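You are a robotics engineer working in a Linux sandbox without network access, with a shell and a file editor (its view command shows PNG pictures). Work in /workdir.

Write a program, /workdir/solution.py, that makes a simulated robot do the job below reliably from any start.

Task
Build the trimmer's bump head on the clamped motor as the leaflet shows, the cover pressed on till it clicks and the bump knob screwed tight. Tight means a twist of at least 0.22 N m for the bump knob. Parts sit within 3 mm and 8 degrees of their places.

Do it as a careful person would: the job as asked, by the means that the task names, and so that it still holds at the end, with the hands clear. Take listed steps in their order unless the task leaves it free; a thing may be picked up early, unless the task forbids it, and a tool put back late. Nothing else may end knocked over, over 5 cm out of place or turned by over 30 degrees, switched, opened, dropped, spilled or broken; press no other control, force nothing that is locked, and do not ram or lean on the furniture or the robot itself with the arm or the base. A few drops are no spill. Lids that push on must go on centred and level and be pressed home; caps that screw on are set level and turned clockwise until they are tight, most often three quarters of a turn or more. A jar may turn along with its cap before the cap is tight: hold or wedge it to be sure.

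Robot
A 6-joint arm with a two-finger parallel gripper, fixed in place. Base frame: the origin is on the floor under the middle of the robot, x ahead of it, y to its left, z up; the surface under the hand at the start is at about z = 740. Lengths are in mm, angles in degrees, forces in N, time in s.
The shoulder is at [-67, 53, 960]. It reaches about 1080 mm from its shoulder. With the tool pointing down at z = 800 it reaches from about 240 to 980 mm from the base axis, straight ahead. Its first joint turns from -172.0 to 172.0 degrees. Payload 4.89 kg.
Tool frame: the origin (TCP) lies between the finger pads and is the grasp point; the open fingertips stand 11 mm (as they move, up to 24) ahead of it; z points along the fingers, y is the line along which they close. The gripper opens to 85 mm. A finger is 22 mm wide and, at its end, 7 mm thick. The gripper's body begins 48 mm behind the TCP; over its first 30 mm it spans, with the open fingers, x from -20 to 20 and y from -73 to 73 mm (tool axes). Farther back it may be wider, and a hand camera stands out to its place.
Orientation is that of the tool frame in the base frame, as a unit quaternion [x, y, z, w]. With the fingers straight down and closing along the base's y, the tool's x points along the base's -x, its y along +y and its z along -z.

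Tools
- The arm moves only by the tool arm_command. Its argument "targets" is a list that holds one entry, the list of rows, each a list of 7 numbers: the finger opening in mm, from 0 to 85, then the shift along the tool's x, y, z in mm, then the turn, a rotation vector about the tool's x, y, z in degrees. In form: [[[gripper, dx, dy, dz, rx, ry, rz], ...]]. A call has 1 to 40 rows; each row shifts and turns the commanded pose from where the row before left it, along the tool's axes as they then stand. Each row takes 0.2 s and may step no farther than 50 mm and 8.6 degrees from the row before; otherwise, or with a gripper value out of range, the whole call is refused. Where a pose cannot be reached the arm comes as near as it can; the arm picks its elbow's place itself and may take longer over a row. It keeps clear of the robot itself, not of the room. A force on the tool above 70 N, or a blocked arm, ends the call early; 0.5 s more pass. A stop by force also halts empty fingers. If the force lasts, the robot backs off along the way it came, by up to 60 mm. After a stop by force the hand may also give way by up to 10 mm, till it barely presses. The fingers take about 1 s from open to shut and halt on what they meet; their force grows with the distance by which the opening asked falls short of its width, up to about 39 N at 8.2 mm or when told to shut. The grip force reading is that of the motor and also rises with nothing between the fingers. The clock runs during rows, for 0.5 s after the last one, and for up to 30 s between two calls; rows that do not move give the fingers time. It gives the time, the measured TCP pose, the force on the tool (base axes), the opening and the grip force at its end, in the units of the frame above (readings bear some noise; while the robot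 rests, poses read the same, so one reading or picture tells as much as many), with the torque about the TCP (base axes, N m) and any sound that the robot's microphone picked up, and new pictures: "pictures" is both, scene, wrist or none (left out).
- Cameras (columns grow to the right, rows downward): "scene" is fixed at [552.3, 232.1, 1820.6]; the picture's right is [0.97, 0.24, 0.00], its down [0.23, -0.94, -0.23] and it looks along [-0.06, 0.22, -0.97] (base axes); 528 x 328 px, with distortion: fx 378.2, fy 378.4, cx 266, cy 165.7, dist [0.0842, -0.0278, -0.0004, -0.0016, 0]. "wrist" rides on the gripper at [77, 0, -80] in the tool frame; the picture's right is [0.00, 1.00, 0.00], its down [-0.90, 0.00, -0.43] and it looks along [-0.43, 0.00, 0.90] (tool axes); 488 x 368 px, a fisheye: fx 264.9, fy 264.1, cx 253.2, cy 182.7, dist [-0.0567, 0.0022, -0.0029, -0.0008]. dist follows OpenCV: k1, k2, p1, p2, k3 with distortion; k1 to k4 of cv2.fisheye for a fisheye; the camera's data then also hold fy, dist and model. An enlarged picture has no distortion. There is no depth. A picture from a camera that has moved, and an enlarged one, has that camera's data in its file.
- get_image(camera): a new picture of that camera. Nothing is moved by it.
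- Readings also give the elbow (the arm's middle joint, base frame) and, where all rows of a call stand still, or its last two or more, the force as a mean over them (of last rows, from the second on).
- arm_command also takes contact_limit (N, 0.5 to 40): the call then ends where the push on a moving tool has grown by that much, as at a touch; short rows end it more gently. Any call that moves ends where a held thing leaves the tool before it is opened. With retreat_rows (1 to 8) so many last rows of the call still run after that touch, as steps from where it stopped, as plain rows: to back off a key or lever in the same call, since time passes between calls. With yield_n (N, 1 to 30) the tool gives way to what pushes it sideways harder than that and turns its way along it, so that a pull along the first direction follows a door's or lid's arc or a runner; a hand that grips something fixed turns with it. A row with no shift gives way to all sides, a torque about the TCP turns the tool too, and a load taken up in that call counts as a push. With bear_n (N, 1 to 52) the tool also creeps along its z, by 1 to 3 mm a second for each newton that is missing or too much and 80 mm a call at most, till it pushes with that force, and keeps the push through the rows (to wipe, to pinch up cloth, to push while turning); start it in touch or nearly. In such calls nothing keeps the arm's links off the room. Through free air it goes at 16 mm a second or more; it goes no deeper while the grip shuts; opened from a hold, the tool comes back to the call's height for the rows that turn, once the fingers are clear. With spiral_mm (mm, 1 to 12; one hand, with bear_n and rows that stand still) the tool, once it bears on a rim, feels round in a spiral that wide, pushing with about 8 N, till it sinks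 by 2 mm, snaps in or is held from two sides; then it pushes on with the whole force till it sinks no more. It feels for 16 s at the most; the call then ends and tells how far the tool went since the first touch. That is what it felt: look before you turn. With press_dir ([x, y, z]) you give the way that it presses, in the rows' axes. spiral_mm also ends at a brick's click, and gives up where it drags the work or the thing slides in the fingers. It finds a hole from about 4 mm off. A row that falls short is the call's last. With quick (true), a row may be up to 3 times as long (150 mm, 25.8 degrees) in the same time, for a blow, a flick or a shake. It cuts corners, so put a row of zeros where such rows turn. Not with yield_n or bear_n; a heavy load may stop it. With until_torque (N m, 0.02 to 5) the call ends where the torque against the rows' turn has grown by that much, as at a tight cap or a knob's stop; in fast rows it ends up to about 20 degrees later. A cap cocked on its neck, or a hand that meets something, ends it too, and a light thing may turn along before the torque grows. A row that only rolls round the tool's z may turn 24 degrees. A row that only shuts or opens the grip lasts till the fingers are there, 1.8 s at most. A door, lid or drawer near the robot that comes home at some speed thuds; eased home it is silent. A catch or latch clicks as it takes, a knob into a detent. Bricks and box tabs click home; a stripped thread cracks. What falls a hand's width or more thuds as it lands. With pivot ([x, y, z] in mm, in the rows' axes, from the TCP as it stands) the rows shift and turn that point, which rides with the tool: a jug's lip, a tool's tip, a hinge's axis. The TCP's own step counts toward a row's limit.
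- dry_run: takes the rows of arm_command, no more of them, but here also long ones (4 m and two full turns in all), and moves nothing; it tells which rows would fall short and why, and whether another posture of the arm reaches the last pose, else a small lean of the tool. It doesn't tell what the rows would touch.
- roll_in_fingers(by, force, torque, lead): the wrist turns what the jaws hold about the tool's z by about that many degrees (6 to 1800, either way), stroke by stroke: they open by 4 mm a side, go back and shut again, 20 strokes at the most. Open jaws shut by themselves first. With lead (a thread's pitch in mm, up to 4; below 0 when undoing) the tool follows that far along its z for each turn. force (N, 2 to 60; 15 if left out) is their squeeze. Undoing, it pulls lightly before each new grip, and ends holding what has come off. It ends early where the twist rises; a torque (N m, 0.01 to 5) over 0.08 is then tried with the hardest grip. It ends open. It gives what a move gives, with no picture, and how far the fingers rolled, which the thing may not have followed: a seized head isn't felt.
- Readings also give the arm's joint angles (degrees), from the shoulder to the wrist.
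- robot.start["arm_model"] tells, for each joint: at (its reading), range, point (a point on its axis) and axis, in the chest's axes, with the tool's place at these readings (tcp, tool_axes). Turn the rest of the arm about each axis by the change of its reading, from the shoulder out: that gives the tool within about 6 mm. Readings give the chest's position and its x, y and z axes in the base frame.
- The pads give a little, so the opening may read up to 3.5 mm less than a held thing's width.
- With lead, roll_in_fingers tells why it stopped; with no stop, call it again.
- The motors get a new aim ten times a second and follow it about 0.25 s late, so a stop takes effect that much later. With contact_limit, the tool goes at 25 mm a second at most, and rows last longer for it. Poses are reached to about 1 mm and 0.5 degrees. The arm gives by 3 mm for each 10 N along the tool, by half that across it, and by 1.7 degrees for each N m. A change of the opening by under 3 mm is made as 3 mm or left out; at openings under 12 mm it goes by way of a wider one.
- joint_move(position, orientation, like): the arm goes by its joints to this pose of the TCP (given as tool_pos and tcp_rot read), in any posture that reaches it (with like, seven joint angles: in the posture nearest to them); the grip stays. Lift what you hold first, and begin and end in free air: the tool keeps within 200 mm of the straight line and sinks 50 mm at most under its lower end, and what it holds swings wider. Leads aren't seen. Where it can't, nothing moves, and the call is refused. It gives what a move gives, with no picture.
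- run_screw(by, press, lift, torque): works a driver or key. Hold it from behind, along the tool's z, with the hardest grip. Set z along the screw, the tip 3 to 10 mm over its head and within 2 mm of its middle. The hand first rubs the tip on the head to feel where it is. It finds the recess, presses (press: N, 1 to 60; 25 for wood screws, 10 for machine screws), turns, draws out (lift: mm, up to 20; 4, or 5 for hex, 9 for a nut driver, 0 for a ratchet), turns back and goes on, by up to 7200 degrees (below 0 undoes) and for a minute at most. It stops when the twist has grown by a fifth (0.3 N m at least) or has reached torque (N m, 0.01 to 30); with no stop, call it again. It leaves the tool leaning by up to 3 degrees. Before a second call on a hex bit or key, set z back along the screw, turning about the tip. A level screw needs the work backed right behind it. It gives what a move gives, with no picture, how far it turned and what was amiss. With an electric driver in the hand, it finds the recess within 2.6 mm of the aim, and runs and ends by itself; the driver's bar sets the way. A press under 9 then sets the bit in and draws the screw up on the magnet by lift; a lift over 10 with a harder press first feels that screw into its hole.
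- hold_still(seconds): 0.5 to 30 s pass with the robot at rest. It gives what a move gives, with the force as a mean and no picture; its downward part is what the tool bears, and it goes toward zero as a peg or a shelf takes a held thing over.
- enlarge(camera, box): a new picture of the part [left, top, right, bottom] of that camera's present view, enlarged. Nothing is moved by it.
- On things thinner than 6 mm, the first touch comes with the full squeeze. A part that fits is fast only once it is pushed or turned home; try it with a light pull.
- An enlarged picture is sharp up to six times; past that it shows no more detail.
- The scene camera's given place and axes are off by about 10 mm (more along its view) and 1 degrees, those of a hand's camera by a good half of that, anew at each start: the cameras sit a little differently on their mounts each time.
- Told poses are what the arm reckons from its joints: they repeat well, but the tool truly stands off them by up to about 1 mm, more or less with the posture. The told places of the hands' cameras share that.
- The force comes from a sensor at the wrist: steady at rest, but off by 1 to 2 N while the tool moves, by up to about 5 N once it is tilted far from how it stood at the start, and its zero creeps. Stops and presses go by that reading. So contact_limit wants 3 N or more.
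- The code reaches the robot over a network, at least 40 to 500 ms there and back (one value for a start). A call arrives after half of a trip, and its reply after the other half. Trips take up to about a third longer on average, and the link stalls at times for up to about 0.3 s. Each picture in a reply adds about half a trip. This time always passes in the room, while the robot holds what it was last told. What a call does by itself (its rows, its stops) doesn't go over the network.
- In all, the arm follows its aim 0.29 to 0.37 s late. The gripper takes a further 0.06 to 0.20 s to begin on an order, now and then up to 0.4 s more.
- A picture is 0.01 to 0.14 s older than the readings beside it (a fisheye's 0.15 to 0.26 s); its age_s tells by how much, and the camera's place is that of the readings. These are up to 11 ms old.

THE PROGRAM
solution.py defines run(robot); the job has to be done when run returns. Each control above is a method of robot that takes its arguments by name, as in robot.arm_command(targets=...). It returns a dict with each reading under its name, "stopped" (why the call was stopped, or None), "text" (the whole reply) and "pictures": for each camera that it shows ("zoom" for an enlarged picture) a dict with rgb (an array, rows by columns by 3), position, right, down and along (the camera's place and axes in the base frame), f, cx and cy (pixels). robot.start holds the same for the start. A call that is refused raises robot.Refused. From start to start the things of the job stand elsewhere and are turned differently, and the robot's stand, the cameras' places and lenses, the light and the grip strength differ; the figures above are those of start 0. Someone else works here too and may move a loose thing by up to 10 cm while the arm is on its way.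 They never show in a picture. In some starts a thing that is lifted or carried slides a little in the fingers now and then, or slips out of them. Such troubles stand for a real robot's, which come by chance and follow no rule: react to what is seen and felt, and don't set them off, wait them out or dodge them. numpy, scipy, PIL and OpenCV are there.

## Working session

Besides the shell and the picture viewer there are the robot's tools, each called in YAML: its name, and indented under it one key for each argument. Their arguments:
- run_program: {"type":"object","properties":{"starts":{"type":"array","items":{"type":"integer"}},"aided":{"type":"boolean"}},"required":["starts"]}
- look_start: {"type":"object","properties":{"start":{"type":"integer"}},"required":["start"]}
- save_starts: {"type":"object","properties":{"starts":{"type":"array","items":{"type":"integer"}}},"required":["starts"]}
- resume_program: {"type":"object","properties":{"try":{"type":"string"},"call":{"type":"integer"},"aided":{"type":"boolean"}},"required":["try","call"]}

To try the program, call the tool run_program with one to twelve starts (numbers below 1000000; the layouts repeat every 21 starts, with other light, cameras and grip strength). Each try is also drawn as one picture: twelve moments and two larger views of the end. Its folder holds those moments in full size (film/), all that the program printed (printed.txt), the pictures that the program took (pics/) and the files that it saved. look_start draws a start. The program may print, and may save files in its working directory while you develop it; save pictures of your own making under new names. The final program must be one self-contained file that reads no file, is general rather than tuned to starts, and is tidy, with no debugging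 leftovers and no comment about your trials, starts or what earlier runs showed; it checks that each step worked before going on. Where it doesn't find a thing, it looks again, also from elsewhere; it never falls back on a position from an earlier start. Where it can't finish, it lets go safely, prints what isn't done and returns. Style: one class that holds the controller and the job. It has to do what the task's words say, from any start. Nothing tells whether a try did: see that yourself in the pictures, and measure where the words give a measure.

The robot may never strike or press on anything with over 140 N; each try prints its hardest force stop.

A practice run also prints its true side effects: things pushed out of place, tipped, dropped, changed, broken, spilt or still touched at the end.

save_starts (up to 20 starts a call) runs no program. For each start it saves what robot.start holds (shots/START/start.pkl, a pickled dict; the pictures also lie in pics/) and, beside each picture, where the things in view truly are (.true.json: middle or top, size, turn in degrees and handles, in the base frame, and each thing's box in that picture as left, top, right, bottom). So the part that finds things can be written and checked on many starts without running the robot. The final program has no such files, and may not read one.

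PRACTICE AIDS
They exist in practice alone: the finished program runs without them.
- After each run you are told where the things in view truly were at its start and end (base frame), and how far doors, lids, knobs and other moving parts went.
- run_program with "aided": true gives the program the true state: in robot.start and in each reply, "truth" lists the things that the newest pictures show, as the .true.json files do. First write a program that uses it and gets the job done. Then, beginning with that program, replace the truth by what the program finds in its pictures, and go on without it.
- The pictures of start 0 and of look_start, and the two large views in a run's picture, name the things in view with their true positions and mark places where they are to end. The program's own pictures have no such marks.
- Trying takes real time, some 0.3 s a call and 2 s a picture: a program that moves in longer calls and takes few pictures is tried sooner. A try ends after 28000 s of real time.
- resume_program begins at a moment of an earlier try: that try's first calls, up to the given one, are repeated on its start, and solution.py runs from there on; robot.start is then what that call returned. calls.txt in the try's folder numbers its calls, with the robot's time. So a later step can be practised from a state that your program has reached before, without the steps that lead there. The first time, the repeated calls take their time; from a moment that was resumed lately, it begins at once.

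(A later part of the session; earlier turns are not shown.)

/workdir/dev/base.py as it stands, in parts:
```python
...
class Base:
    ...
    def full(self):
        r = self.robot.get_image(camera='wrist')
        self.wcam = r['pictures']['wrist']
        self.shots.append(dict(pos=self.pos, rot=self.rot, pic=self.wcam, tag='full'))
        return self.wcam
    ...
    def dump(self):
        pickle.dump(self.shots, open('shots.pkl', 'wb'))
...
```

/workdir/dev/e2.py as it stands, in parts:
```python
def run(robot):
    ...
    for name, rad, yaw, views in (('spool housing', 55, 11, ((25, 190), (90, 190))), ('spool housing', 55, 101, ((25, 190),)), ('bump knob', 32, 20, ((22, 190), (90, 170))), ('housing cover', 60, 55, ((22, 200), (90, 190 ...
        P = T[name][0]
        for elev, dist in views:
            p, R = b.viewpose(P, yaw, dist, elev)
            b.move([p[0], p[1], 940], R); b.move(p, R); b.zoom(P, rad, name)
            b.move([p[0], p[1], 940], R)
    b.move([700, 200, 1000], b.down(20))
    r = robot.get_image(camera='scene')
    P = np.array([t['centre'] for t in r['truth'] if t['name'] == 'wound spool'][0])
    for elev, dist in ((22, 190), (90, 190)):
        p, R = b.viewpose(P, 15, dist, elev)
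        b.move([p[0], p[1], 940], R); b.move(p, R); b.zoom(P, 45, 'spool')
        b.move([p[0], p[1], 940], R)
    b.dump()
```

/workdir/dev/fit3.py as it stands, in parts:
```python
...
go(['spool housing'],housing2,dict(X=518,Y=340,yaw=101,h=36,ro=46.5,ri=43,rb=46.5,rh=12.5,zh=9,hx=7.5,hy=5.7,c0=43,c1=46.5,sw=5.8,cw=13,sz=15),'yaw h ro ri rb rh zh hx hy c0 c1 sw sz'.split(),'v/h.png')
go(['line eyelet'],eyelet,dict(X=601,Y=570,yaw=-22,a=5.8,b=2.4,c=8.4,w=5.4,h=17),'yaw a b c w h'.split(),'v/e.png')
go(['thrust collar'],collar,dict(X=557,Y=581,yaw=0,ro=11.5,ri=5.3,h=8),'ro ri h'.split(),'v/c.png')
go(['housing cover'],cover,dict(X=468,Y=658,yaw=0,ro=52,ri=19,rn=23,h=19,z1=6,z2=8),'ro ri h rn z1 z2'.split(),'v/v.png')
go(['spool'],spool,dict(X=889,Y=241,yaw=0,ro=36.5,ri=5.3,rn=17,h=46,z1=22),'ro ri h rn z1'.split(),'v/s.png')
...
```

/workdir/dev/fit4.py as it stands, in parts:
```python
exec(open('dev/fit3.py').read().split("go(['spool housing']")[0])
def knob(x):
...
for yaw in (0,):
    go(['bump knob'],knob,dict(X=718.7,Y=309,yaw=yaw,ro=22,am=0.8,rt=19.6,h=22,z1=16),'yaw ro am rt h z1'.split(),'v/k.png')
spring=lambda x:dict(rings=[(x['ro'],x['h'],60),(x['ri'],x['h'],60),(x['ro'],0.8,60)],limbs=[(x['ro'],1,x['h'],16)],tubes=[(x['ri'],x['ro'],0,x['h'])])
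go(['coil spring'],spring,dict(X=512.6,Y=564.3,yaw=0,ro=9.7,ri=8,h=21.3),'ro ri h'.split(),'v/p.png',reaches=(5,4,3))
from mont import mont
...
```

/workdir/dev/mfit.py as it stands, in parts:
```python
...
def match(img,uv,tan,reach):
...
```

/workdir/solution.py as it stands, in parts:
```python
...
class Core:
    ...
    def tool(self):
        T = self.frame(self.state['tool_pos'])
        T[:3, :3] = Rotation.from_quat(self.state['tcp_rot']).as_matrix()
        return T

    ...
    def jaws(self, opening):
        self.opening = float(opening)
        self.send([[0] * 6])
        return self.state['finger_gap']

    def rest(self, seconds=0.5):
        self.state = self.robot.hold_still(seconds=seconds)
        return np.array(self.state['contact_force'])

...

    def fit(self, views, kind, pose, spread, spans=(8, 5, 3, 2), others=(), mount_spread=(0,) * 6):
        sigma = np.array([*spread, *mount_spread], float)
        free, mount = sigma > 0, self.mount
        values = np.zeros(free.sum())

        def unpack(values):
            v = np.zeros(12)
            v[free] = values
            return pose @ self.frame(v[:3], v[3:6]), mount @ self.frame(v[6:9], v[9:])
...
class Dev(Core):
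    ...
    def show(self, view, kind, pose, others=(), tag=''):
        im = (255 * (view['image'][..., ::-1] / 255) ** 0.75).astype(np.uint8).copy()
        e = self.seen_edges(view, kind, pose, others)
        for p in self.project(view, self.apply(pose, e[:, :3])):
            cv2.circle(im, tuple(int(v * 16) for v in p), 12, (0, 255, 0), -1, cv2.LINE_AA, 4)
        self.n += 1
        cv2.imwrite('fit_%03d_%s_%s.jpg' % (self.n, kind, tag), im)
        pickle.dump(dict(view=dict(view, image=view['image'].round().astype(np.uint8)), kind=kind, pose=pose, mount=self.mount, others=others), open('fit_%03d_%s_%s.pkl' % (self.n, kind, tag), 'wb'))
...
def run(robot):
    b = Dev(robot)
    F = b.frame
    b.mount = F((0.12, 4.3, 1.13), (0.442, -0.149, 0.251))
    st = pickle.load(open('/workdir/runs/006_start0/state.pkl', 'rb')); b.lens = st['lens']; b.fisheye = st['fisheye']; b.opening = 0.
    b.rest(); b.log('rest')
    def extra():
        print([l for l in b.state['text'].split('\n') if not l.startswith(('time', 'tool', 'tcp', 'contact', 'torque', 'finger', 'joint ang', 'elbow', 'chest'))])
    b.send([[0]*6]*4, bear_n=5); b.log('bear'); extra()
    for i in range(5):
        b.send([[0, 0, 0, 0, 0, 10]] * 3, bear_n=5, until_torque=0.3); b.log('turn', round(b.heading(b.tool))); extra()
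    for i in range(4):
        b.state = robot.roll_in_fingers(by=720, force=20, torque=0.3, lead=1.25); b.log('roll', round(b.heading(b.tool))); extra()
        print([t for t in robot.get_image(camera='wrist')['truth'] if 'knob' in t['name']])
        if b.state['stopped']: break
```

```bash
cd /workdir && python3 - <<'E'
import json,pickle,numpy as np
for i in range(20):
    s=pickle.load(open(f'shots/{i}/start.pkl','rb'))
    T=json.load(open(f'shots/{i}/pics/000_scene.true.json'))['things']
    ax=np.array(s['arm_model']['point'][0][:2])+s['chest position'][:2]
    r=sorted([(round(np.hypot(*(np.array(t['centre'][:2])-ax))),t['name'].split()[-1]) for t in T])
    print(i,s['chest position'],ax,set(t['foot_top_z'][0] for t in T),r[0],r[-3:])
E
```

```text
0 [0.1, -0.1, 960.0] [60.1 -0.1] {740.0} (570, 'housing') [(786, 'eyelet'), (863, 'spool'), (909, 'eyelet')]
1 [0.1, -0.2, 960.0] [60.1 -0.2] {740.0} (641, 'spring') [(877, 'spool'), (910, 'knob'), (958, 'eyelet')]
2 [0.0, 0.1, 960.1] [60.   0.1] {740.0} (697, 'spool') [(830, 'eyelet'), (873, 'collar'), (927, 'eyelet')]
3 [-0.0, 0.1, 959.8] [60.   0.1] {740.0} (550, 'eyelet') [(818, 'eyelet'), (925, 'collar'), (959, 'spring')]
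4 [0.0, -0.1, 959.9] [60.  -0.1] {740.0} (508, 'housing') [(796, 'eyelet'), (820, 'collar'), (929, 'knob')]
5 [-0.1, -0.3, 960.2] [59.9 -0.3] {740.0} (643, 'housing') [(799, 'cover'), (835, 'spring'), (841, 'eyelet')]
6 [-0.0, 0.1, 959.9] [60.   0.1] {740.0} (514, 'spool') [(769, 'collar'), (782, 'eyelet'), (868, 'eyelet')]
7 [0.0, -0.1, 959.8] [60.  -0.1] {740.0} (642, 'housing') [(883, 'eyelet'), (899, 'cover'), (942, 'spool')]
8 [-0.1, 0.0, 959.9] [59.9  0. ] {740.0} (709, 'eyelet') [(860, 'collar'), (924, 'eyelet'), (924, 'spool')]
9 [0.0, 0.1, 960.0] [60.   0.1] {740.0} (547, 'housing') [(796, 'knob'), (897, 'spool'), (926, 'eyelet')]
10 [0.1, 0.1, 960.0] [60.1  0.1] {740.0} (540, 'housing') [(799, 'eyelet'), (812, 'collar'), (863, 'eyelet')]
11 [-0.1, 0.1, 959.9] [59.9  0.1] {740.0} (676, 'eyelet') [(854, 'knob'), (895, 'cover'), (924, 'eyelet')]
12 [-0.0, 0.1, 960.1] [60.   0.1] {740.0} (534, 'housing') [(853, 'spool'), (854, 'cover'), (889, 'knob')]
13 [0.0, 0.1, 960.1] [60.   0.1] {740.0} (615, 'collar') [(826, 'eyelet'), (827, 'spring'), (839, 'knob')]
14 [-0.0, -0.1, 960.0] [60.  -0.1] {740.0} (548, 'housing') [(862, 'spring'), (881, 'knob'), (973, 'collar')]
15 [-0.0, 0.1, 959.8] [60.   0.1] {740.0} (632, 'eyelet') [(857, 'spool'), (900, 'housing'), (922, 'eyelet')]
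16 [0.0, 0.2, 960.0] [60.   0.2] {740.0} (618, 'housing') [(881, 'cover'), (898, 'spool'), (905, 'collar')]
17 [-0.0, -0.0, 960.0] [60.  0.] {740.0} (580, 'housing') [(840, 'knob'), (841, 'cover'), (868, 'spring')]
18 [-0.2, -0.2, 960.0] [59.8 -0.2] {740.0} (583, 'housing') [(852, 'spool'), (854, 'collar'), (872, 'knob')]
19 [-0.1, 0.0, 959.9] [59.9  0. ] {740.0} (624, 'housing') [(904, 'eyelet'), (915, 'spool'), (919, 'cover')]
```

```bash
mkdir -p /workdir/dev && cd /workdir && cat > dev/job.py <<'E'
"""Builds the trimmer's bump head on the clamped motor.

Lengths are in mm and angles in degrees. Poses are 4 x 4 matrices in the base frame. A part's own frame has its
origin in the middle of its underside; the motor's lies on the table under the shaft, with y along the pole.
"""
import cv2
import numpy as np
from scipy.spatial import cKDTree
from scipy.spatial.transform import Rotation

TABLE = 740.0
SHAFT_TIP = 117.0
BOX_HEIGHT = 80.0
TRAVEL = TABLE + SHAFT_TIP + 40.0
FINGER_REACH = ([0, 15, 25, 35, 45, 55, 70, 85], [24.3, 24.3, 24.0, 23.0, 21.8, 20.2, 16.3, 11.0])
WRIST_BACK, WRIST_LINK, WRIST_SIDE, WRIST_RADIUS, ARM_REACH = 242.0, 100.0, 134.0, 62.0, 806.0
KNOB_TORQUE, KNOB_PITCH = 0.3, 1.25

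# tips: height of the fingertips on the part; width: opening that holds it; wide: opening on the way to it
PARTS = dict(
    housing=dict(radius=47.5, height=36.0, tips=23.0, width=5.2, wide=20.0),
    eyelet=dict(radius=10.5, height=16.5, tips=7.0, width=12.0, wide=24.0),
    spring=dict(radius=9.6, height=21.5, tips=8.0, width=19.6, wide=32.0),
    collar=dict(radius=12.0, height=8.0, tips=1.5, width=23.9, wide=36.0),
    spool=dict(radius=38.0, height=46.0, tips=27.0, width=36.8, wide=52.0),
    cover=dict(radius=52.6, height=19.0, tips=9.5, width=49.0, wide=62.0),
    knob=dict(radius=23.0, height=25.0, tips=4.0, width=45.8, wide=58.0),
)
# the leaflet's order, with each part's place in the motor's frame
STEPS = [('housing', (0, 0, 50)), ('eyelet', (45.3, 0, 61)), ('eyelet', (-45.3, 0, 61)), ('spring', (0, 0, 59)),
         ('collar', (0, 0, 81)), ('spool', (0, 0, 55)), ('cover', (0, 0, 80)), ('knob', (0, 0, 101))]


class BumpHeadBuilder:
    def __init__(self, robot):
        self.robot = robot
        self.state = start = robot.start
        self.opening = 85.0
        self.shapes = self.make_shapes()
        self.fisheye = start['pictures']['wrist']
        self.lens = self.inv(self.tool) @ self.camera_frame(self.fisheye)
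        self.mounts = dict(wrist=np.eye(4), scene=np.eye(4))
        self.shoulder = np.add(start['chest position'], start['arm_model']['point'][0])
        self.motor = self.leaflet = self.clutter = self.held = None
        self.loose, self.built = [], []
        self.surveys = 0

    # ---------------------------------------------------------------- frames

    inv = staticmethod(np.linalg.inv)

    @staticmethod
    def frame(pos=(0, 0, 0), turn=(0, 0, 0)):
        T = np.eye(4)
        T[:3, :3] = Rotation.from_rotvec(np.radians(np.array(turn, float))).as_matrix()
        T[:3, 3] = pos
        return T

    @staticmethod
    def apply(T, points):
        return np.asarray(points, float) @ T[:3, :3].T + T[:3, 3]

    @staticmethod
    def turn_of(T):
        return np.degrees(Rotation.from_matrix(T[:3, :3]).as_rotvec())

    @staticmethod
    def wrap(angle, period=360.0):
        return (angle + period / 2) % period - period / 2

    @staticmethod
    def apart(A, B):
        return float(np.hypot(*(A - B)[:2, 3]))

    @staticmethod
    def tilt_of(axis):
        """The rotation vector that takes straight up to this axis."""
        side = np.hypot(axis[0], axis[1])
        return np.degrees(np.arctan2(side, axis[2])) * np.array([-axis[1], axis[0], 0]) / (side + 1e-12)

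    def yaw_of(self, T):
        return np.degrees(np.arctan2(T[1, 0], T[0, 0]))

    def bearing(self, point):
        return np.degrees(np.arctan2(point[1] - self.shoulder[1], point[0] - self.shoulder[0]))

    def upright(self, point, heading):
        return self.frame(point, (0, 0, heading)) @ self.frame(turn=(0, 180, 0))

    def raised(self, T, height):
        return self.frame((0, 0, height)) @ T

    def twist(self, T):
        """How far a tool pose is turned about its own axis from facing away from the robot."""
        level = self.frame(turn=-self.tilt_of(-T[:3, 2])) @ T
        return self.wrap(self.yaw_of(level) + 180 - self.bearing(T[:3, 3]))

    @property
    def tool(self):
        T = self.frame(self.state['tool_pos'])
        T[:3, :3] = Rotation.from_quat(self.state['tcp_rot']).as_matrix()
        return T

    # ---------------------------------------------------------------- shapes

    @staticmethod
    def arc(radius, z, count, start=0.0, stop=360.0):
        t = np.radians(start + (stop - start) * (np.arange(count) + 0.5) / count)
        return np.c_[radius * np.cos(t), radius * np.sin(t), 0 * t + z, -np.sin(t), np.cos(t), 0 * t]

    @staticmethod
    def line(a, b, count):
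        a, b = np.array(a, float), np.array(b, float)
        share = (np.arange(count)[:, None] + 1) / (count + 1)
        return np.c_[a + share * (b - a), np.tile((b - a) / np.linalg.norm(b - a), (count, 1))]

    def make_shapes(self):
        """Edge points with their tangents, and solids (tubes and boxes), of everything that is looked for."""
        arc, line = self.arc, self.line

        def mirrored(*edges):
            return np.vstack([np.vstack(edges) * np.tile((x, y, 1), 2) for x in (1, -1) for y in (1, -1)])

        def rectangle(x, y, z, count):
            return mirrored(line((0, y, z), (x, y, z), count), line((x, 0, z), (x, y, z), count))

        def shape(top, lower=(), rough=(), limbs=(), tubes=(), boxes=(), period=0):
            return dict(outline=np.vstack([*top, *rough]), edges=np.vstack([*top, *lower]), limbs=limbs,
                        tubes=tubes, boxes=boxes, period=period)

        slant = np.tan(np.radians(30))
        return dict(
            motor=shape([rectangle(69.7, 49.6, 4.1, 18)],
                        [rectangle(7, 5.25, 57.2, 3), arc(4.97, 95.1, 20), arc(3.96, 115.3, 24), arc(2.96, 117, 20)],
                        rough=[arc(38, 24, 60, 115, 425)] + [line((x, 45, 28), (x, 150, 28), 30) for x in (-13, 13)],
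                        limbs=[(4.97, 60, 94, 14), (3.92, 97, 114, 8)],
                        tubes=[(-1, 37, 0, 43), (-1, 30, 0, 49), (-1, 4.97, 0, 95.1), (-1, 3.92, 0, 115.3), (-1, 2.96, 0, 117)],
                        boxes=[(-69.7, 69.7, -49.6, 49.6, 0, 4.1), (-7, 7, -5.25, 5.25, 0, 57.2), (-14, 14, 0, 150, 12, 42),
                               (-24, 24, 110, 142, 0, 32)], period=360),
            leaflet=shape([line((-210, 0, 1), (210, 0, 1), 60)]
                          + [line((x, z * slant - 12, z), (x, z * slant + 12, z), 5) for x in (-210, 210) for z in (20, 55, 90, 125)],
                          boxes=[(-212, 212, z * slant - 2, 195, 0, z + 10) for z in range(0, 260, 10)], period=360),
            housing=shape([mirrored(arc(47.5, 36, 16, 19, 90), arc(44, 36, 16, 19, 90),
                                    line((43.6, 6.2, 36), (47, 6.2, 36), 3), line((47, 6.2, 36), (47, 13, 36), 4)),
                           arc(12.5, 9, 28), rectangle(7.45, 5.7, 9, 4)],
                          [arc(47.5, 0, 48), mirrored(*[line((x, 6.2, 12), (x, 6.2, 36), 6) for x in (43.6, 47)])],
                          tubes=[(-1, 47.5, 0, 3), (-1, 12.5, 0, 9), (44, 47.5, 0, 36)], period=180),
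            eyelet=shape([mirrored(line((6, 0, 16.5), (6, 8.5, 16.5), 7), line((2.5, 8.5, 16.5), (6, 8.5, 16.5), 4),
                                   line((2.5, 5.4, 16.5), (2.5, 8.5, 16.5), 3), line((0, 5.4, 16.5), (2.5, 5.4, 16.5), 2))],
                         [mirrored(line((6, 8.5, 0), (6, 8.5, 16.5), 8), line((2.5, 8.5, 0), (2.5, 8.5, 16.5), 8),
                                   line((6, 0, 0), (6, 8.5, 0), 3), line((2.5, 8.5, 0), (6, 8.5, 0), 3))],
                         boxes=[(-6, -2.5, -8.5, 8.5, 0, 16.5), (2.5, 6, -8.5, 8.5, 0, 16.5), (-3, 3, -5.4, 5.4, 0, 16.5)],
                         period=180),
            spring=shape([arc(9.6, 21.5, 40), arc(8, 21.5, 40)], [arc(9.6, 0.8, 40)], limbs=[(9.6, 1, 21, 12)],
                         tubes=[(8, 9.6, 0, 21.5)]),
            collar=shape([arc(12, 8, 48), arc(5.5, 8, 32)], [arc(12, 0, 48), arc(5.5, 0, 32)], tubes=[(5.5, 12, 0, 8)]),
            spool=shape([arc(38, 21.8, 72), arc(19, 45.3, 48), arc(5.5, 46, 24)], [arc(38, 0, 72)], limbs=[(19, 22, 45, 10)],
                        tubes=[(5.5, 38, 0, 21.8), (5.5, 19, 0, 45.3)]),
            cover=shape([arc(52.6, 6.6, 72), arc(24, 19, 48), arc(20.4, 19, 48)], [arc(52.6, 0.4, 72), arc(24, 8.2, 48)],
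                        tubes=[(20.4, 52.6, 0, 6.6), (20.4, 24, 0, 19)]),
            knob=shape([arc(20, 21, 72)], [arc(22.3, 0, 48)], tubes=[(-1, 20, 0, 21), (-1, 22.3, 0, 15)]),
        )

    @staticmethod
    def reach(gap):
        """How far the fingertips stand ahead of the TCP."""
        return float(np.interp(gap, *FINGER_REACH))

    def fingers(self, gap):
        tip, inner = self.reach(gap), gap / 2
        boxes = [(-12, 12, inner, inner + 8.5, tip - 40, tip + 0.5), (-14, 14, inner + 2, inner + 35, -60, tip - 30)]
        return dict(tubes=(), boxes=boxes + [(a, b, -d, -c, e, f) for a, b, c, d, e, f in boxes])

    def hand_points(self, gap):
        """Points on the fingers, the gripper's body and its camera, in the tool's frame."""
        tip, inner = self.reach(gap), gap / 2
        slabs = [(-x, x, side * inner, side * (inner + y), tip - back) for side in (-1, 1)
                 for back, x, y in ((0, 11, 7), (18, 11, 8), (34, 11, 15), (42, 14, 25), (50, 20, 31))]
        slabs += [(-20, 20, -54 - inner / 2.2, 54 + inner / 2.2, -48), (-20, 20, -61 - inner / 3.5, 61 + inner / 3.5, -62),
                  (-38, 38, -45, 45, -76), (55, 100, -25, 25, -66), (40, 110, -25, 25, -90), (-48, 48, -48, 48, -150)]
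        return np.array([(x, y, z) for x0, x1, y0, y1, z in slabs for x in np.linspace(x0, x1, int((x1 - x0) / 9) + 2)
                         for y in np.linspace(y0, y1, int(abs(y1 - y0) / 9) + 2)])

    # ---------------------------------------------------------------- room and reach

    def things(self, without=None):
        fixed = [(kind, pose) for kind, pose in (('motor', self.motor), ('leaflet', self.leaflet)) if pose is not None]
        return fixed + [(part['kind'], part['pose']) for part in self.built + self.loose if part is not without]

    def room(self, points, without=None):
        """The distance of each point from the nearest known thing, which counts as solid down to the table."""
        room = np.full(len(points), 200.0)
        for kind, pose in self.things(without):
            x, y, z = self.apply(self.inv(pose), points).T
            for _, radius, _, top in self.shapes[kind]['tubes']:
                room = np.minimum(room, np.maximum(np.hypot(x, y) - radius, z - top))
            for x0, x1, y0, y1, _, top in self.shapes[kind]['boxes']:
                room = np.minimum(room, np.max([x0 - x, x - x1, y0 - y, y - y1, z - top], axis=0))
        if self.clutter is not None:
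            beside = self.clutter.query(points[:, :2], distance_upper_bound=200)[0] - 8
            room = np.minimum(room, np.maximum(beside, points[:, 2] - TABLE - BOX_HEIGHT))
        return room

    def wrist(self, T):
        """The wrist's three joints for a tool pose, and how far the arm has to stretch to the first of them."""
        last = T[:3, 3] - WRIST_BACK * T[:3, 2]
        angle = np.radians(self.bearing(last)) - np.arcsin(min(1.0, WRIST_SIDE / np.hypot(*(last - self.shoulder)[:2])))
        side = np.array([-np.sin(angle), np.cos(angle), 0])
        link = np.cross(T[:3, 2], side)
        middle = last - WRIST_LINK * link / np.linalg.norm(link)
        first = middle - WRIST_SIDE * side
        return np.array([first, middle, last]), np.linalg.norm(first - self.shoulder)

    def reachable(self, T):
        top = self.raised(T, max(0.0, TRAVEL - T[2, 3]))
        return abs(self.twist(T)) < 140 and max(self.wrist(T)[1], self.wrist(top)[1]) < ARM_REACH

    def clearance(self, T, hand, without=None):
        room = self.room(np.vstack([self.wrist(T)[0], self.apply(T, hand)]), without)
        return min(room[:3].min() - WRIST_RADIUS, room[3:].min())

    # ---------------------------------------------------------------- motion

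    def send(self, rows, **options):
        rows = [[self.opening] + [float(v) for v in row] for row in rows]
        for first in range(0, len(rows), 40):
            self.state = self.robot.arm_command(targets=[rows[first:first + 40]], **options)
            if self.state['stopped']:
                break
        return self.state['stopped']

    def path(self, start, goal, step=40.0):
        """Poses on the straight line, turning the way that keeps the last joint inside its range."""
        tilts = [self.tilt_of(-T[:3, 2]) for T in (start, goal)]
        heading = self.bearing(start[:3, 3]) + self.twist(start)
        spin = self.twist(goal) - self.twist(start) + self.wrap(self.bearing(goal[:3, 3]) - self.bearing(start[:3, 3]))
        shift = goal[:3, 3] - start[:3, 3]
        count = int(max(np.linalg.norm(shift) / step, (abs(spin) + np.linalg.norm(tilts[1] - tilts[0])) / 8.2)) + 1
        return [self.frame(start[:3, 3] + share * shift, tilts[0] + share * (tilts[1] - tilts[0]))
                @ self.upright((0, 0, 0), heading + share * spin) for share in np.linspace(0, 1, count + 1)]

    def move(self, goal, step=40.0, **options):
        path = self.path(self.tool, goal, step)
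        steps = [self.inv(a) @ b for a, b in zip(path, path[1:])]
        return self.send([[*s[:3, 3], *self.turn_of(s)] for s in steps], **options)

    def lift(self, height, step=40.0, **options):
        return self.move(self.raised(self.tool, height), step, **options)

    def travel(self, goal):
        """Goes to the goal over everything that stands between, with whatever the hand holds."""
        if self.apart(self.tool, goal) > 25 or abs(self.twist(self.tool) - self.twist(goal)) > 20:
            points = self.hand_points(self.state['finger_gap'])
            if self.held:
                points = np.vstack([points, self.apply(self.held['in_hand'], self.shapes[self.held['kind']]['edges'][:, :3])])
            for height in TRAVEL + np.arange(0, 200, 15):
                ends = [self.raised(T, max(0.0, height - T[2, 3])) for T in (self.tool, goal)]
                if min(self.clearance(T, points) for T in self.path(*ends, 15)[1:-1] or ends) > 8:
                    break
            if ends[0][2, 3] > self.tool[2, 3] + 2:
                self.move(ends[0])
            self.move(ends[1])
        for _ in range(3):
            if np.linalg.norm((self.tool - goal)[:3, 3]) < 1.5 and np.linalg.norm(self.turn_of(self.inv(self.tool) @ goal)) < 1:
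                return
            if self.move(goal, 25.0):
                break
        if np.linalg.norm((self.tool - goal)[:3, 3]) > 5:
            raise RuntimeError('the arm did not get where it was sent')

    def settle(self, goal):
        """Homes in on the goal; the small hops carry the joints through their dead band."""
        for attempt in range(7):
            self.move(self.raised(goal, 1.2 * (attempt % 2)))
            if self.apart(self.tool, goal) < 0.25 + 0.03 * attempt:
                break

    def jaws(self, opening):
        if opening != self.opening:
            self.opening = float(opening)
            self.send([[0] * 6])
        return self.state['finger_gap']

    def rest(self):
        self.state = self.robot.hold_still(seconds=0.5)
        return np.array(self.state['contact_force'])

    # ---------------------------------------------------------------- pictures

    @staticmethod
    def camera_frame(picture):
        T = np.eye(4)
        T[:3, :3] = Rotation.from_matrix(np.array([picture['right'], picture['down'], picture['along']]).T).as_matrix()
        T[:3, 3] = picture['position']
        return T

    def make_view(self, picture, camera):
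        return dict(image=cv2.GaussianBlur(np.asarray(picture['rgb'], np.float32), (0, 0), 0.7), camera=camera,
                    told=self.camera_frame(picture), f=picture['f'], centre=np.array([picture['cx'], picture['cy']]),
                    tool=self.tool, gap=self.state['finger_gap'])

    def camera(self, view):
        return view['told'] @ self.mounts[view['camera']]

    def project(self, view, points):
        q = self.apply(self.inv(self.camera(view)), points)
        return view['centre'] + view['f'] * q[..., :2] / np.maximum(q[..., 2:], 1.0)

    def close_up(self, point, radius):
        """An enlarged picture from the hand's camera that holds a ball of this radius round the point."""
        lens = self.fisheye
        q = self.apply(self.inv(self.tool @ self.lens @ self.mounts['wrist']), point)
        angle = np.arctan2(np.hypot(*q[:2]), q[2])
        out = lens['f'] * angle * (1 + lens['dist'][0] * angle ** 2)
        pixel = (lens['cx'], lens['cy']) + out * q[:2] / (np.hypot(*q[:2]) + 1e-9)
        half = np.clip(lens['f'] * np.arctan(radius / np.linalg.norm(q)), 40, 180)
        pixel = np.clip(pixel, half, np.array(lens['rgb'].shape[1::-1]) - half)
        box = [int(round(v)) for v in (*(pixel - half), *(pixel + half))]
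        return self.make_view(self.robot.enlarge(camera='wrist', box=box)['pictures']['zoom'], 'wrist')

    def overview(self, zoom=4):
        """The scene camera's whole view, pieced together from enlarged tiles."""
        scene = self.robot.start['pictures']['scene']
        height, width = scene['rgb'].shape[:2]
        whole = dict(scene, f=zoom * scene['f'], cx=zoom * scene['cx'], cy=zoom * scene['cy'],
                     rgb=np.zeros((zoom * height, zoom * width, 3), np.uint8))
        wide, high = 1.06 * width / zoom, 1.06 * height / zoom
        for left in np.linspace(0, width - wide, zoom):
            for top in np.linspace(0, height - high, zoom):
                box = [int(round(v)) for v in (left, top, left + wide, top + high)]
                tile = self.robot.enlarge(camera='scene', box=box)['pictures']['zoom']
                scale = whole['f'] / tile['f']
                warp = np.array([[scale, 0, whole['cx'] - scale * tile['cx']], [0, scale, whole['cy'] - scale * tile['cy']]])
                cv2.warpAffine(np.asarray(tile['rgb'], np.uint8), warp, (zoom * width, zoom * height), whole['rgb'],
                               borderMode=cv2.BORDER_TRANSPARENT)
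        return self.make_view(whole, 'scene')

    def look_pose(self, point, twist, distance, lean=0.0):
        T = self.upright((0, 0, 0), self.bearing(point) + twist) @ self.frame(turn=(0, lean, 0))
        T[:3, 3] = np.asarray(point) - self.apply(T @ self.lens, (0, 0, distance))
        return T

    def plan_view(self, view, centre, half, pixel, z):
        """The picture redrawn as a map of the level plane at z, and the offsets of its rows and columns."""
        steps = np.arange(-round(half / pixel), round(half / pixel) + 1) * pixel
        x, y = np.meshgrid(centre[0] + steps, centre[1] + steps)
        grid = self.project(view, np.stack([x, y, 0 * x + z], axis=2)).astype(np.float32)
        middle = len(steps) // 2
        shrink = np.linalg.norm(grid[middle, middle + 1] - grid[middle, middle])
        image = cv2.GaussianBlur(view['image'], (0, 0), np.clip(0.45 * shrink, 0.3, 8))
        return cv2.remap(image, grid, None, cv2.INTER_LINEAR, borderMode=cv2.BORDER_REPLICATE), steps

    # ---------------------------------------------------------------- finding and measuring

    def search(self, view, kind, centre, half, count=1, yaws=None, base=TABLE):
        """The upright poses near the centre at which the picture's edges run most like the thing's outline."""
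        edges = self.shapes[kind]['outline']
        radius = np.hypot(edges[:, 0], edges[:, 1]).max()
        pixel = np.clip(radius / 20, 0.5, 2.5)
        size = int(radius / pixel) + 2
        levels = []
        for z in np.unique(edges[:, 2]):
            plan, steps = self.plan_view(view, centre, half + size * pixel, pixel, base + z)
            gx, gy = (cv2.Sobel(np.sqrt(plan + 4), -1, *d) / 8 for d in ((1, 0), (0, 1)))
            c, s, energy = (cv2.GaussianBlur(v.sum(axis=2), (0, 0), 0.8) for v in (gx * gx - gy * gy, 2 * gx * gy, gx * gx + gy * gy))
            levels.append((edges[edges[:, 2] == z], c / (energy + 0.12), s / (energy + 0.12)))
        if yaws is None:
            yaws = np.arange(0, self.shapes[kind]['period'] or 1, 6.0 if radius > 30 else 10.0)
        best, turn = np.full(c.shape, -1, np.float32), np.zeros(c.shape, np.float32)
        for yaw in yaws:
            score, R = 0, self.frame(turn=(0, 0, yaw))
            for level, c, s in levels:
                cells = np.round(self.apply(R, level[:, :3]) / pixel).astype(int) + size
                tx, ty, _ = self.apply(R, level[:, 3:]).T
                for field, weights in ((c, ty * ty - tx * tx), (s, -2 * tx * ty)):
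                    kernel = np.zeros((2 * size + 1,) * 2, np.float32)
                    np.add.at(kernel, (cells[:, 1], cells[:, 0]), weights / len(edges))
                    score = score + cv2.filter2D(field, -1, kernel)
            turn[score > best] = yaw
            best = np.maximum(best, score)
        inner = slice(size, -size)
        best, turn, steps = best[inner, inner].copy(), turn[inner, inner], steps[inner]
        found = []
        for _ in range(count):
            row, column = np.unravel_index(best.argmax(), best.shape)
            pose = self.frame((centre[0] + steps[column], centre[1] + steps[row], base), (0, 0, turn[row, column]))
            found.append((float(best[row, column]), pose))
            cv2.circle(best, (int(column), int(row)), int(0.4 * size), -1, -1)
        return found

    @staticmethod
    def hidden(shape, points, eye):
        rays = eye - points
        rays /= np.linalg.norm(rays, axis=1, keepdims=True)
        along = np.r_[np.arange(0.6, 10, 0.8), np.arange(10, 120, 1.6)]
        x, y, z = np.moveaxis(points[:, None] + rays[:, None] * along[:, None], 2, 0)
        r, skin = np.hypot(x, y), 0.12
        hit = np.zeros(r.shape, bool)
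        for r0, r1, z0, z1 in shape['tubes']:
            hit |= (r > r0 + skin) & (r < r1 - skin) & (z > z0 + skin) & (z < z1 - skin)
        for x0, x1, y0, y1, z0, z1 in shape['boxes']:
            hit |= (x > x0 + skin) & (x < x1 - skin) & (y > y0 + skin) & (y < y1 - skin) & (z > z0 + skin) & (z < z1 - skin)
        return hit.any(axis=1)

    def seen_edges(self, view, kind, pose, others=()):
        shape, eye = self.shapes[kind], self.camera(view)[:3, 3]
        x, y, _ = self.apply(self.inv(pose), eye)
        edges = [shape['edges']]
        for radius, low, high, count in shape['limbs']:
            for side in (-1, 1):
                angle = np.arctan2(y, x) + side * np.arccos(min(1.0, radius / (np.hypot(x, y) + 1e-9)))
                foot = radius * np.cos(angle), radius * np.sin(angle)
                edges.append(self.line((*foot, low), (*foot, high), count))
        edges = np.vstack(edges)
        pixels = self.project(view, self.apply(pose, edges[:, :3]))
        edges = edges[((pixels > 4) & (pixels < np.array(view['image'].shape[1::-1]) - 5)).all(axis=1)]
        blockers = [(shape, pose)] + [(self.shapes[name], T) for name, T in others]
        if view['camera'] == 'wrist':
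            blockers.append((self.fingers(view['gap']), view['tool']))
        for body, T in blockers:
            into = self.inv(T)
            edges = edges[~self.hidden(body, self.apply(into @ pose, edges[:, :3]), self.apply(into, eye))]
        return edges

    def match_edges(self, view, edges, pose, span):
        """For each edge point, the clearest step in the picture within span pixels across the edge."""
        pixels = self.project(view, self.apply(pose, edges[:, :3]))
        tangent = self.project(view, self.apply(pose, edges[:, :3] + 0.1 * edges[:, 3:])) - pixels
        tangent /= np.linalg.norm(tangent, axis=1, keepdims=True) + 1e-9
        normal = np.c_[-tangent[:, 1], tangent[:, 0]]
        across = np.arange(-span - 2, span + 2.01, 0.5)
        profile = 0
        for along in (-3, -1.5, 0, 1.5, 3):
            grid = ((pixels + along * tangent)[:, None] + across[:, None] * normal[:, None]).astype(np.float32)
            profile = profile + cv2.remap(view['image'], grid, None, cv2.INTER_LINEAR, borderMode=cv2.BORDER_REPLICATE) / 5
        slope = np.linalg.norm(profile[:, 4:] - profile[:, :-4], axis=2) / 2
        left, middle, right, across = slope[:, :-2], slope[:, 1:-1], slope[:, 2:], across[3:-3]
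        merit = np.sqrt(middle) * (middle >= left) * (middle > right) * np.exp(-(across / span) ** 2)
        best = np.arange(len(merit)), merit.argmax(axis=1)
        a, b, c = left[best], middle[best], right[best]
        offset = across[best[1]] + 0.25 * np.clip((a - c) / np.minimum(a - 2 * b + c, -1e-6), -2, 2)
        return pixels + offset[:, None] * normal, normal, np.clip((b - 1) / 6, 0, 1) * (merit[best] > 0)

    def fit(self, views, kind, pose, spread, spans=(8, 5, 3, 2), others=(), axes=None, mount_spread=(0,) * 6):
        """Moves the pose till the thing's edges lie on the pictures' edges, and tells the share of them that do.

        spread is the doubt in the pose's shift and turn along the axes, mount_spread that in the camera's mount.
        """
        sigma = np.array([*spread, *mount_spread], float)
        free, camera = sigma > 0, views[0]['camera']
        mount, values = self.mounts[camera], np.zeros(free.sum())
        axes = pose if axes is None else axes

        def unpack(values):
            v = np.zeros(12)
            v[free] = values
            self.mounts[camera] = mount @ self.frame(v[6:9], v[9:])
            return axes @ self.frame(v[:3], v[3:6]) @ self.inv(axes) @ pose

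        def misses(values):
            T = unpack(values)
            return np.concatenate([((self.project(view, self.apply(T, edges[:, :3])) - found) * normal).sum(axis=1)
                                   for view, edges, found, normal, _ in matches])

        for span in spans:
            T = unpack(values)
            seen = [(view, self.seen_edges(view, kind, T, others)) for view in views]
            matches = [(view, edges, *self.match_edges(view, edges, T, span)) for view, edges in seen if len(edges) > 12]
            if not matches:
                return unpack(0 * values), 0.0
            weight, prior = np.concatenate([match[4] for match in matches]), 1 / sigma[free] ** 2
            for _ in range(4):
                miss = misses(values)
                slopes = np.array([misses(values + 0.01 * e) - miss for e in np.eye(len(values))]).T / 0.01
                w = weight / (max(0.5, span / 5) ** 2 + miss ** 2) / 4
                values = values - np.linalg.solve(slopes.T * w @ slopes + np.diag(prior), slopes.T @ (w * miss) + prior * values)
        quality = float(np.mean((weight > 0.1) * (np.abs(misses(values)) < 1.3)))
        return unpack(values), quality

    def spot(self, view, kind, centre, half, count):
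        """Places on the table near the centre where a part of this kind stands, the likeliest first."""
        found = []
        for score, pose in self.search(view, kind, centre, half, count):
            turn = 4 if self.shapes[kind]['period'] else 0
            scale = view['f'] / np.linalg.norm(self.camera(view)[:3, 3] - pose[:3, 3])
            pose, quality = self.fit([view], kind, pose, (2, 2, 0, 0, 0, turn), [s for s in (12, 8, 5, 3) if s < 2.5 * scale] + [2])
            found.append((score + quality, pose))
        return sorted(found, key=lambda item: -item[0])

    # ---------------------------------------------------------------- surveying the table

    def park(self, side):
        """Swings the arm out of the scene camera's view of the work."""
        eye = self.camera_frame(self.robot.start['pictures']['scene'])
        middle = eye[:3, 3] + eye[:3, 2] * (TABLE - eye[2, 3]) / eye[2, 2]
        away = 1 if self.wrap(self.bearing(middle) - self.bearing(eye[:3, 3])) > 0 else -1
        angle = self.bearing(middle) + 55 * away * side
        place = self.shoulder + self.apply(self.frame(turn=(0, 0, angle)), (400, 0, 0))
        self.travel(self.upright((*place[:2], TABLE + 300), angle))
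        return middle

    def find_motor(self):
        for side in (1, -1):
            middle = self.park(side)
            view = self.overview()
            score, pose = self.search(view, 'motor', middle, 450)[0]
            pose, quality = self.fit([view], 'motor', pose, (3, 3, 0, 0, 0, 4))
            if score > 0.5:
                self.motor = pose
                return view
        raise RuntimeError('the motor was not found')

    def find_leaflet(self, view):
        yaws = self.yaw_of(self.motor) + np.arange(-45, 46, 1.5)
        score, pose = self.search(view, 'leaflet', self.apply(self.motor, (0, 250, 0)), 250, yaws=yaws)[0]
        self.leaflet = pose if score > 0.35 else None

    def calibrate(self):
        """Measures the motor's pose and the hand camera's true mount from views all round the motor."""
        self.jaws(85)
        hand, views = self.hand_points(85), []
        for twist, distance, lean in ((0, 260, -10), (30, 230, 0), (70, 230, 0), (115, 225, 0), (90, 260, -25),
                                      (0, 230, -25), (-60, 230, 0), (-115, 225, 0), (-90, 260, 20), (0, 190, 10)):
            goal = self.look_pose(self.apply(self.motor, (0, 0, 45)), twist, distance, lean)
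            if not self.reachable(goal) or self.clearance(goal, hand) < 12:
                continue
            self.travel(goal)
            view = self.close_up(self.apply(self.motor, (0, 0, 15)), 90 if views else 130)
            if not views:
                yaws = self.yaw_of(self.motor) + np.arange(-6, 7, 2)
                self.motor = self.search(view, 'motor', self.motor[:3, 3], 60, yaws=yaws)[0][1]
            views.append(view)
            self.refine_motor(views, (16, 10, 6, 3))
            if len(views) > 1:
                views.append(self.close_up(self.apply(self.motor, (0, 0, 90)), 30))
        quality = self.refine_motor(views, (5, 3, 2, 2)) if len(views) > 6 else 0
        if quality < 0.6:
            raise RuntimeError('the motor could not be measured')

    def refine_motor(self, views, spans):
        self.motor[2, 3] = TABLE
        self.motor, quality = self.fit(views, 'motor', self.motor, (8, 8, 0.2, 0, 0, 2), spans,
                                       mount_spread=(5, 5, 5, 0.6, 0.6, 0.6))
        return quality

    def prepare(self):
        view = self.find_motor()
        self.find_leaflet(view)
        seen = self.motor.copy()
        self.calibrate()
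        self.mounts['scene'] = self.inv(view['told']) @ self.motor @ self.inv(seen) @ view['told']
        self.fit([view], 'motor', self.motor, (0,) * 6, (5, 3, 2), mount_spread=(10, 10, 20, 0.5, 0.5, 1))
        self.find_leaflet(view)
        self.take_stock(view)

    def take_stock(self, view):
        self.loose = []

    def survey(self):
        self.surveys += 1
        self.park(1 if self.surveys % 2 else -1)
        self.take_stock(self.overview())

    # ---------------------------------------------------------------- taking a part

    def grips(self, kind):
        """Ways to hold a part: the TCP's pose in its frame, the width held, and whether it can be fitted so."""
        part = PARTS[kind]
        if kind == 'housing':
            holds = [(self.frame(turn=(0, 0, at + side)) @ self.frame((0, 45.1, 0), (0, 0, flip)), part['width'], True)
                     for at in range(-45, 46, 15) for side in (0, 180) for flip in (0, 180)]
        elif kind == 'eyelet':
            holds = [(self.frame(turn=(0, 0, at)), part['width'] if at % 180 else 17.0, at % 180 > 0) for at in range(0, 360, 90)]
        else:
            holds = [(self.frame(turn=(0, 0, at)), part['width'], True) for at in range(0, 360, 10)]
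        for place, width, proper in holds:
            for lean in (0, 7, -7, 14, -14, 20, -20, 26, -26, 34, -34, 42, -42):
                sink = 11 * np.sin(np.radians(abs(lean))) if kind in ('collar', 'cover') else 5 * np.sin(np.radians(abs(lean)))
                tips = self.upright((0, 0, part['tips'] + sink), 0) @ self.frame(turn=(0, lean, 0))
                pose = place @ tips @ self.frame((0.15 * lean, 0, -self.reach(width)))
                yield dict(pose=pose, width=width, wide=part['wide'] + width - part['width'], lean=lean,
                           proper=proper and not (kind == 'knob' and lean))

    def plan_grip(self, part):
        best, hands = (np.inf, None), {}
        for grip in self.grips(part['kind']):
            T = part['pose'] @ grip['pose']
            cost = 0.4 * abs(grip['lean']) + 0.02 * abs(self.twist(T)) + 12 * (not grip['proper'])
            if cost < best[0] and self.reachable(T):
                if grip['wide'] not in hands:
                    hands[grip['wide']] = self.hand_points(grip['wide'])
                room = self.clearance(T, hands[grip['wide']], part)
                cost += 0.3 * max(0, 15 - room) + 4 * max(0, 4 - room)
                best = min(best, (cost, dict(grip, room=room)), key=lambda item: item[0])
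        if best[1] is None:
            raise RuntimeError(f'the {part["kind"]} is out of reach')
        return best[1]

    def middle(self, kind, pose):
        return self.apply(pose, (0, 0, PARTS[kind]['height'] / 2))

    def sight(self, part, doubt):
        """Measures a loose part anew with the hand's camera; false if it is not where it was thought to be."""
        kind = part['kind']
        view = self.close_up(self.middle(kind, part['pose']), PARTS[kind]['radius'] + doubt + 8)
        found = self.spot(view, kind, part['pose'][:3, 3], doubt, 3)
        if not found or found[0][0] < 0.7:
            return False
        pose, period = found[0][1], self.shapes[kind]['period'] or 1e-9
        turn = self.wrap(self.yaw_of(pose) - self.yaw_of(part['pose']), period)
        part['pose'] = self.frame(pose[:3, 3], (0, 0, self.yaw_of(part['pose']) + turn))
        return True

    def approach(self, part):
        """Brings the open fingers right over a part, looking on the way; returns the grip, or None if it is gone."""
        size = PARTS[part['kind']]
        for height, doubt in ((70, 18), (size['height'] + 10, 8)):
            grip = self.plan_grip(part)
            self.jaws(grip['wide'])
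            self.travel(self.raised(part['pose'] @ grip['pose'], height - size['tips']))
            if not self.sight(part, doubt):
                return None
        return grip

    def holding(self):
        return abs(self.state['finger_gap'] - self.held['width']) < 3.2

    def measure_held(self):
        """Measures how the part lies in the fingers; false if it is not seen there."""
        kind = self.held['kind']
        pose = self.tool @ self.held['in_hand']
        view = self.close_up(self.middle(kind, pose), PARTS[kind]['radius'] + 10)
        pose, quality = self.fit([view], kind, pose, (1.5, 0.5, 1, 1, 2, 1.5), (12, 8, 5, 3, 2), axes=self.tool)
        self.held['in_hand'] = self.inv(self.tool) @ pose
        return quality > 0.35

    def pick(self, part):
        grip = self.approach(part)
        if grip is None:
            self.loose = [other for other in self.loose if other is not part]
            return False
        goal = part['pose'] @ grip['pose']
        self.settle(self.raised(goal, self.tool[2, 3] - goal[2, 3]))
        self.lift(goal[2, 3] - self.tool[2, 3], 4.0, contact_limit=6)
        if self.tool[2, 3] < goal[2, 3] + 2.5:
            self.jaws(0)
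            self.held = dict(grip, kind=part['kind'], in_hand=self.inv(self.tool) @ part['pose'])
            if self.holding():
                self.loose = [other for other in self.loose if other is not part]
                self.lift(25, 8.0)
                return self.holding() and self.measure_held()
            self.held = None
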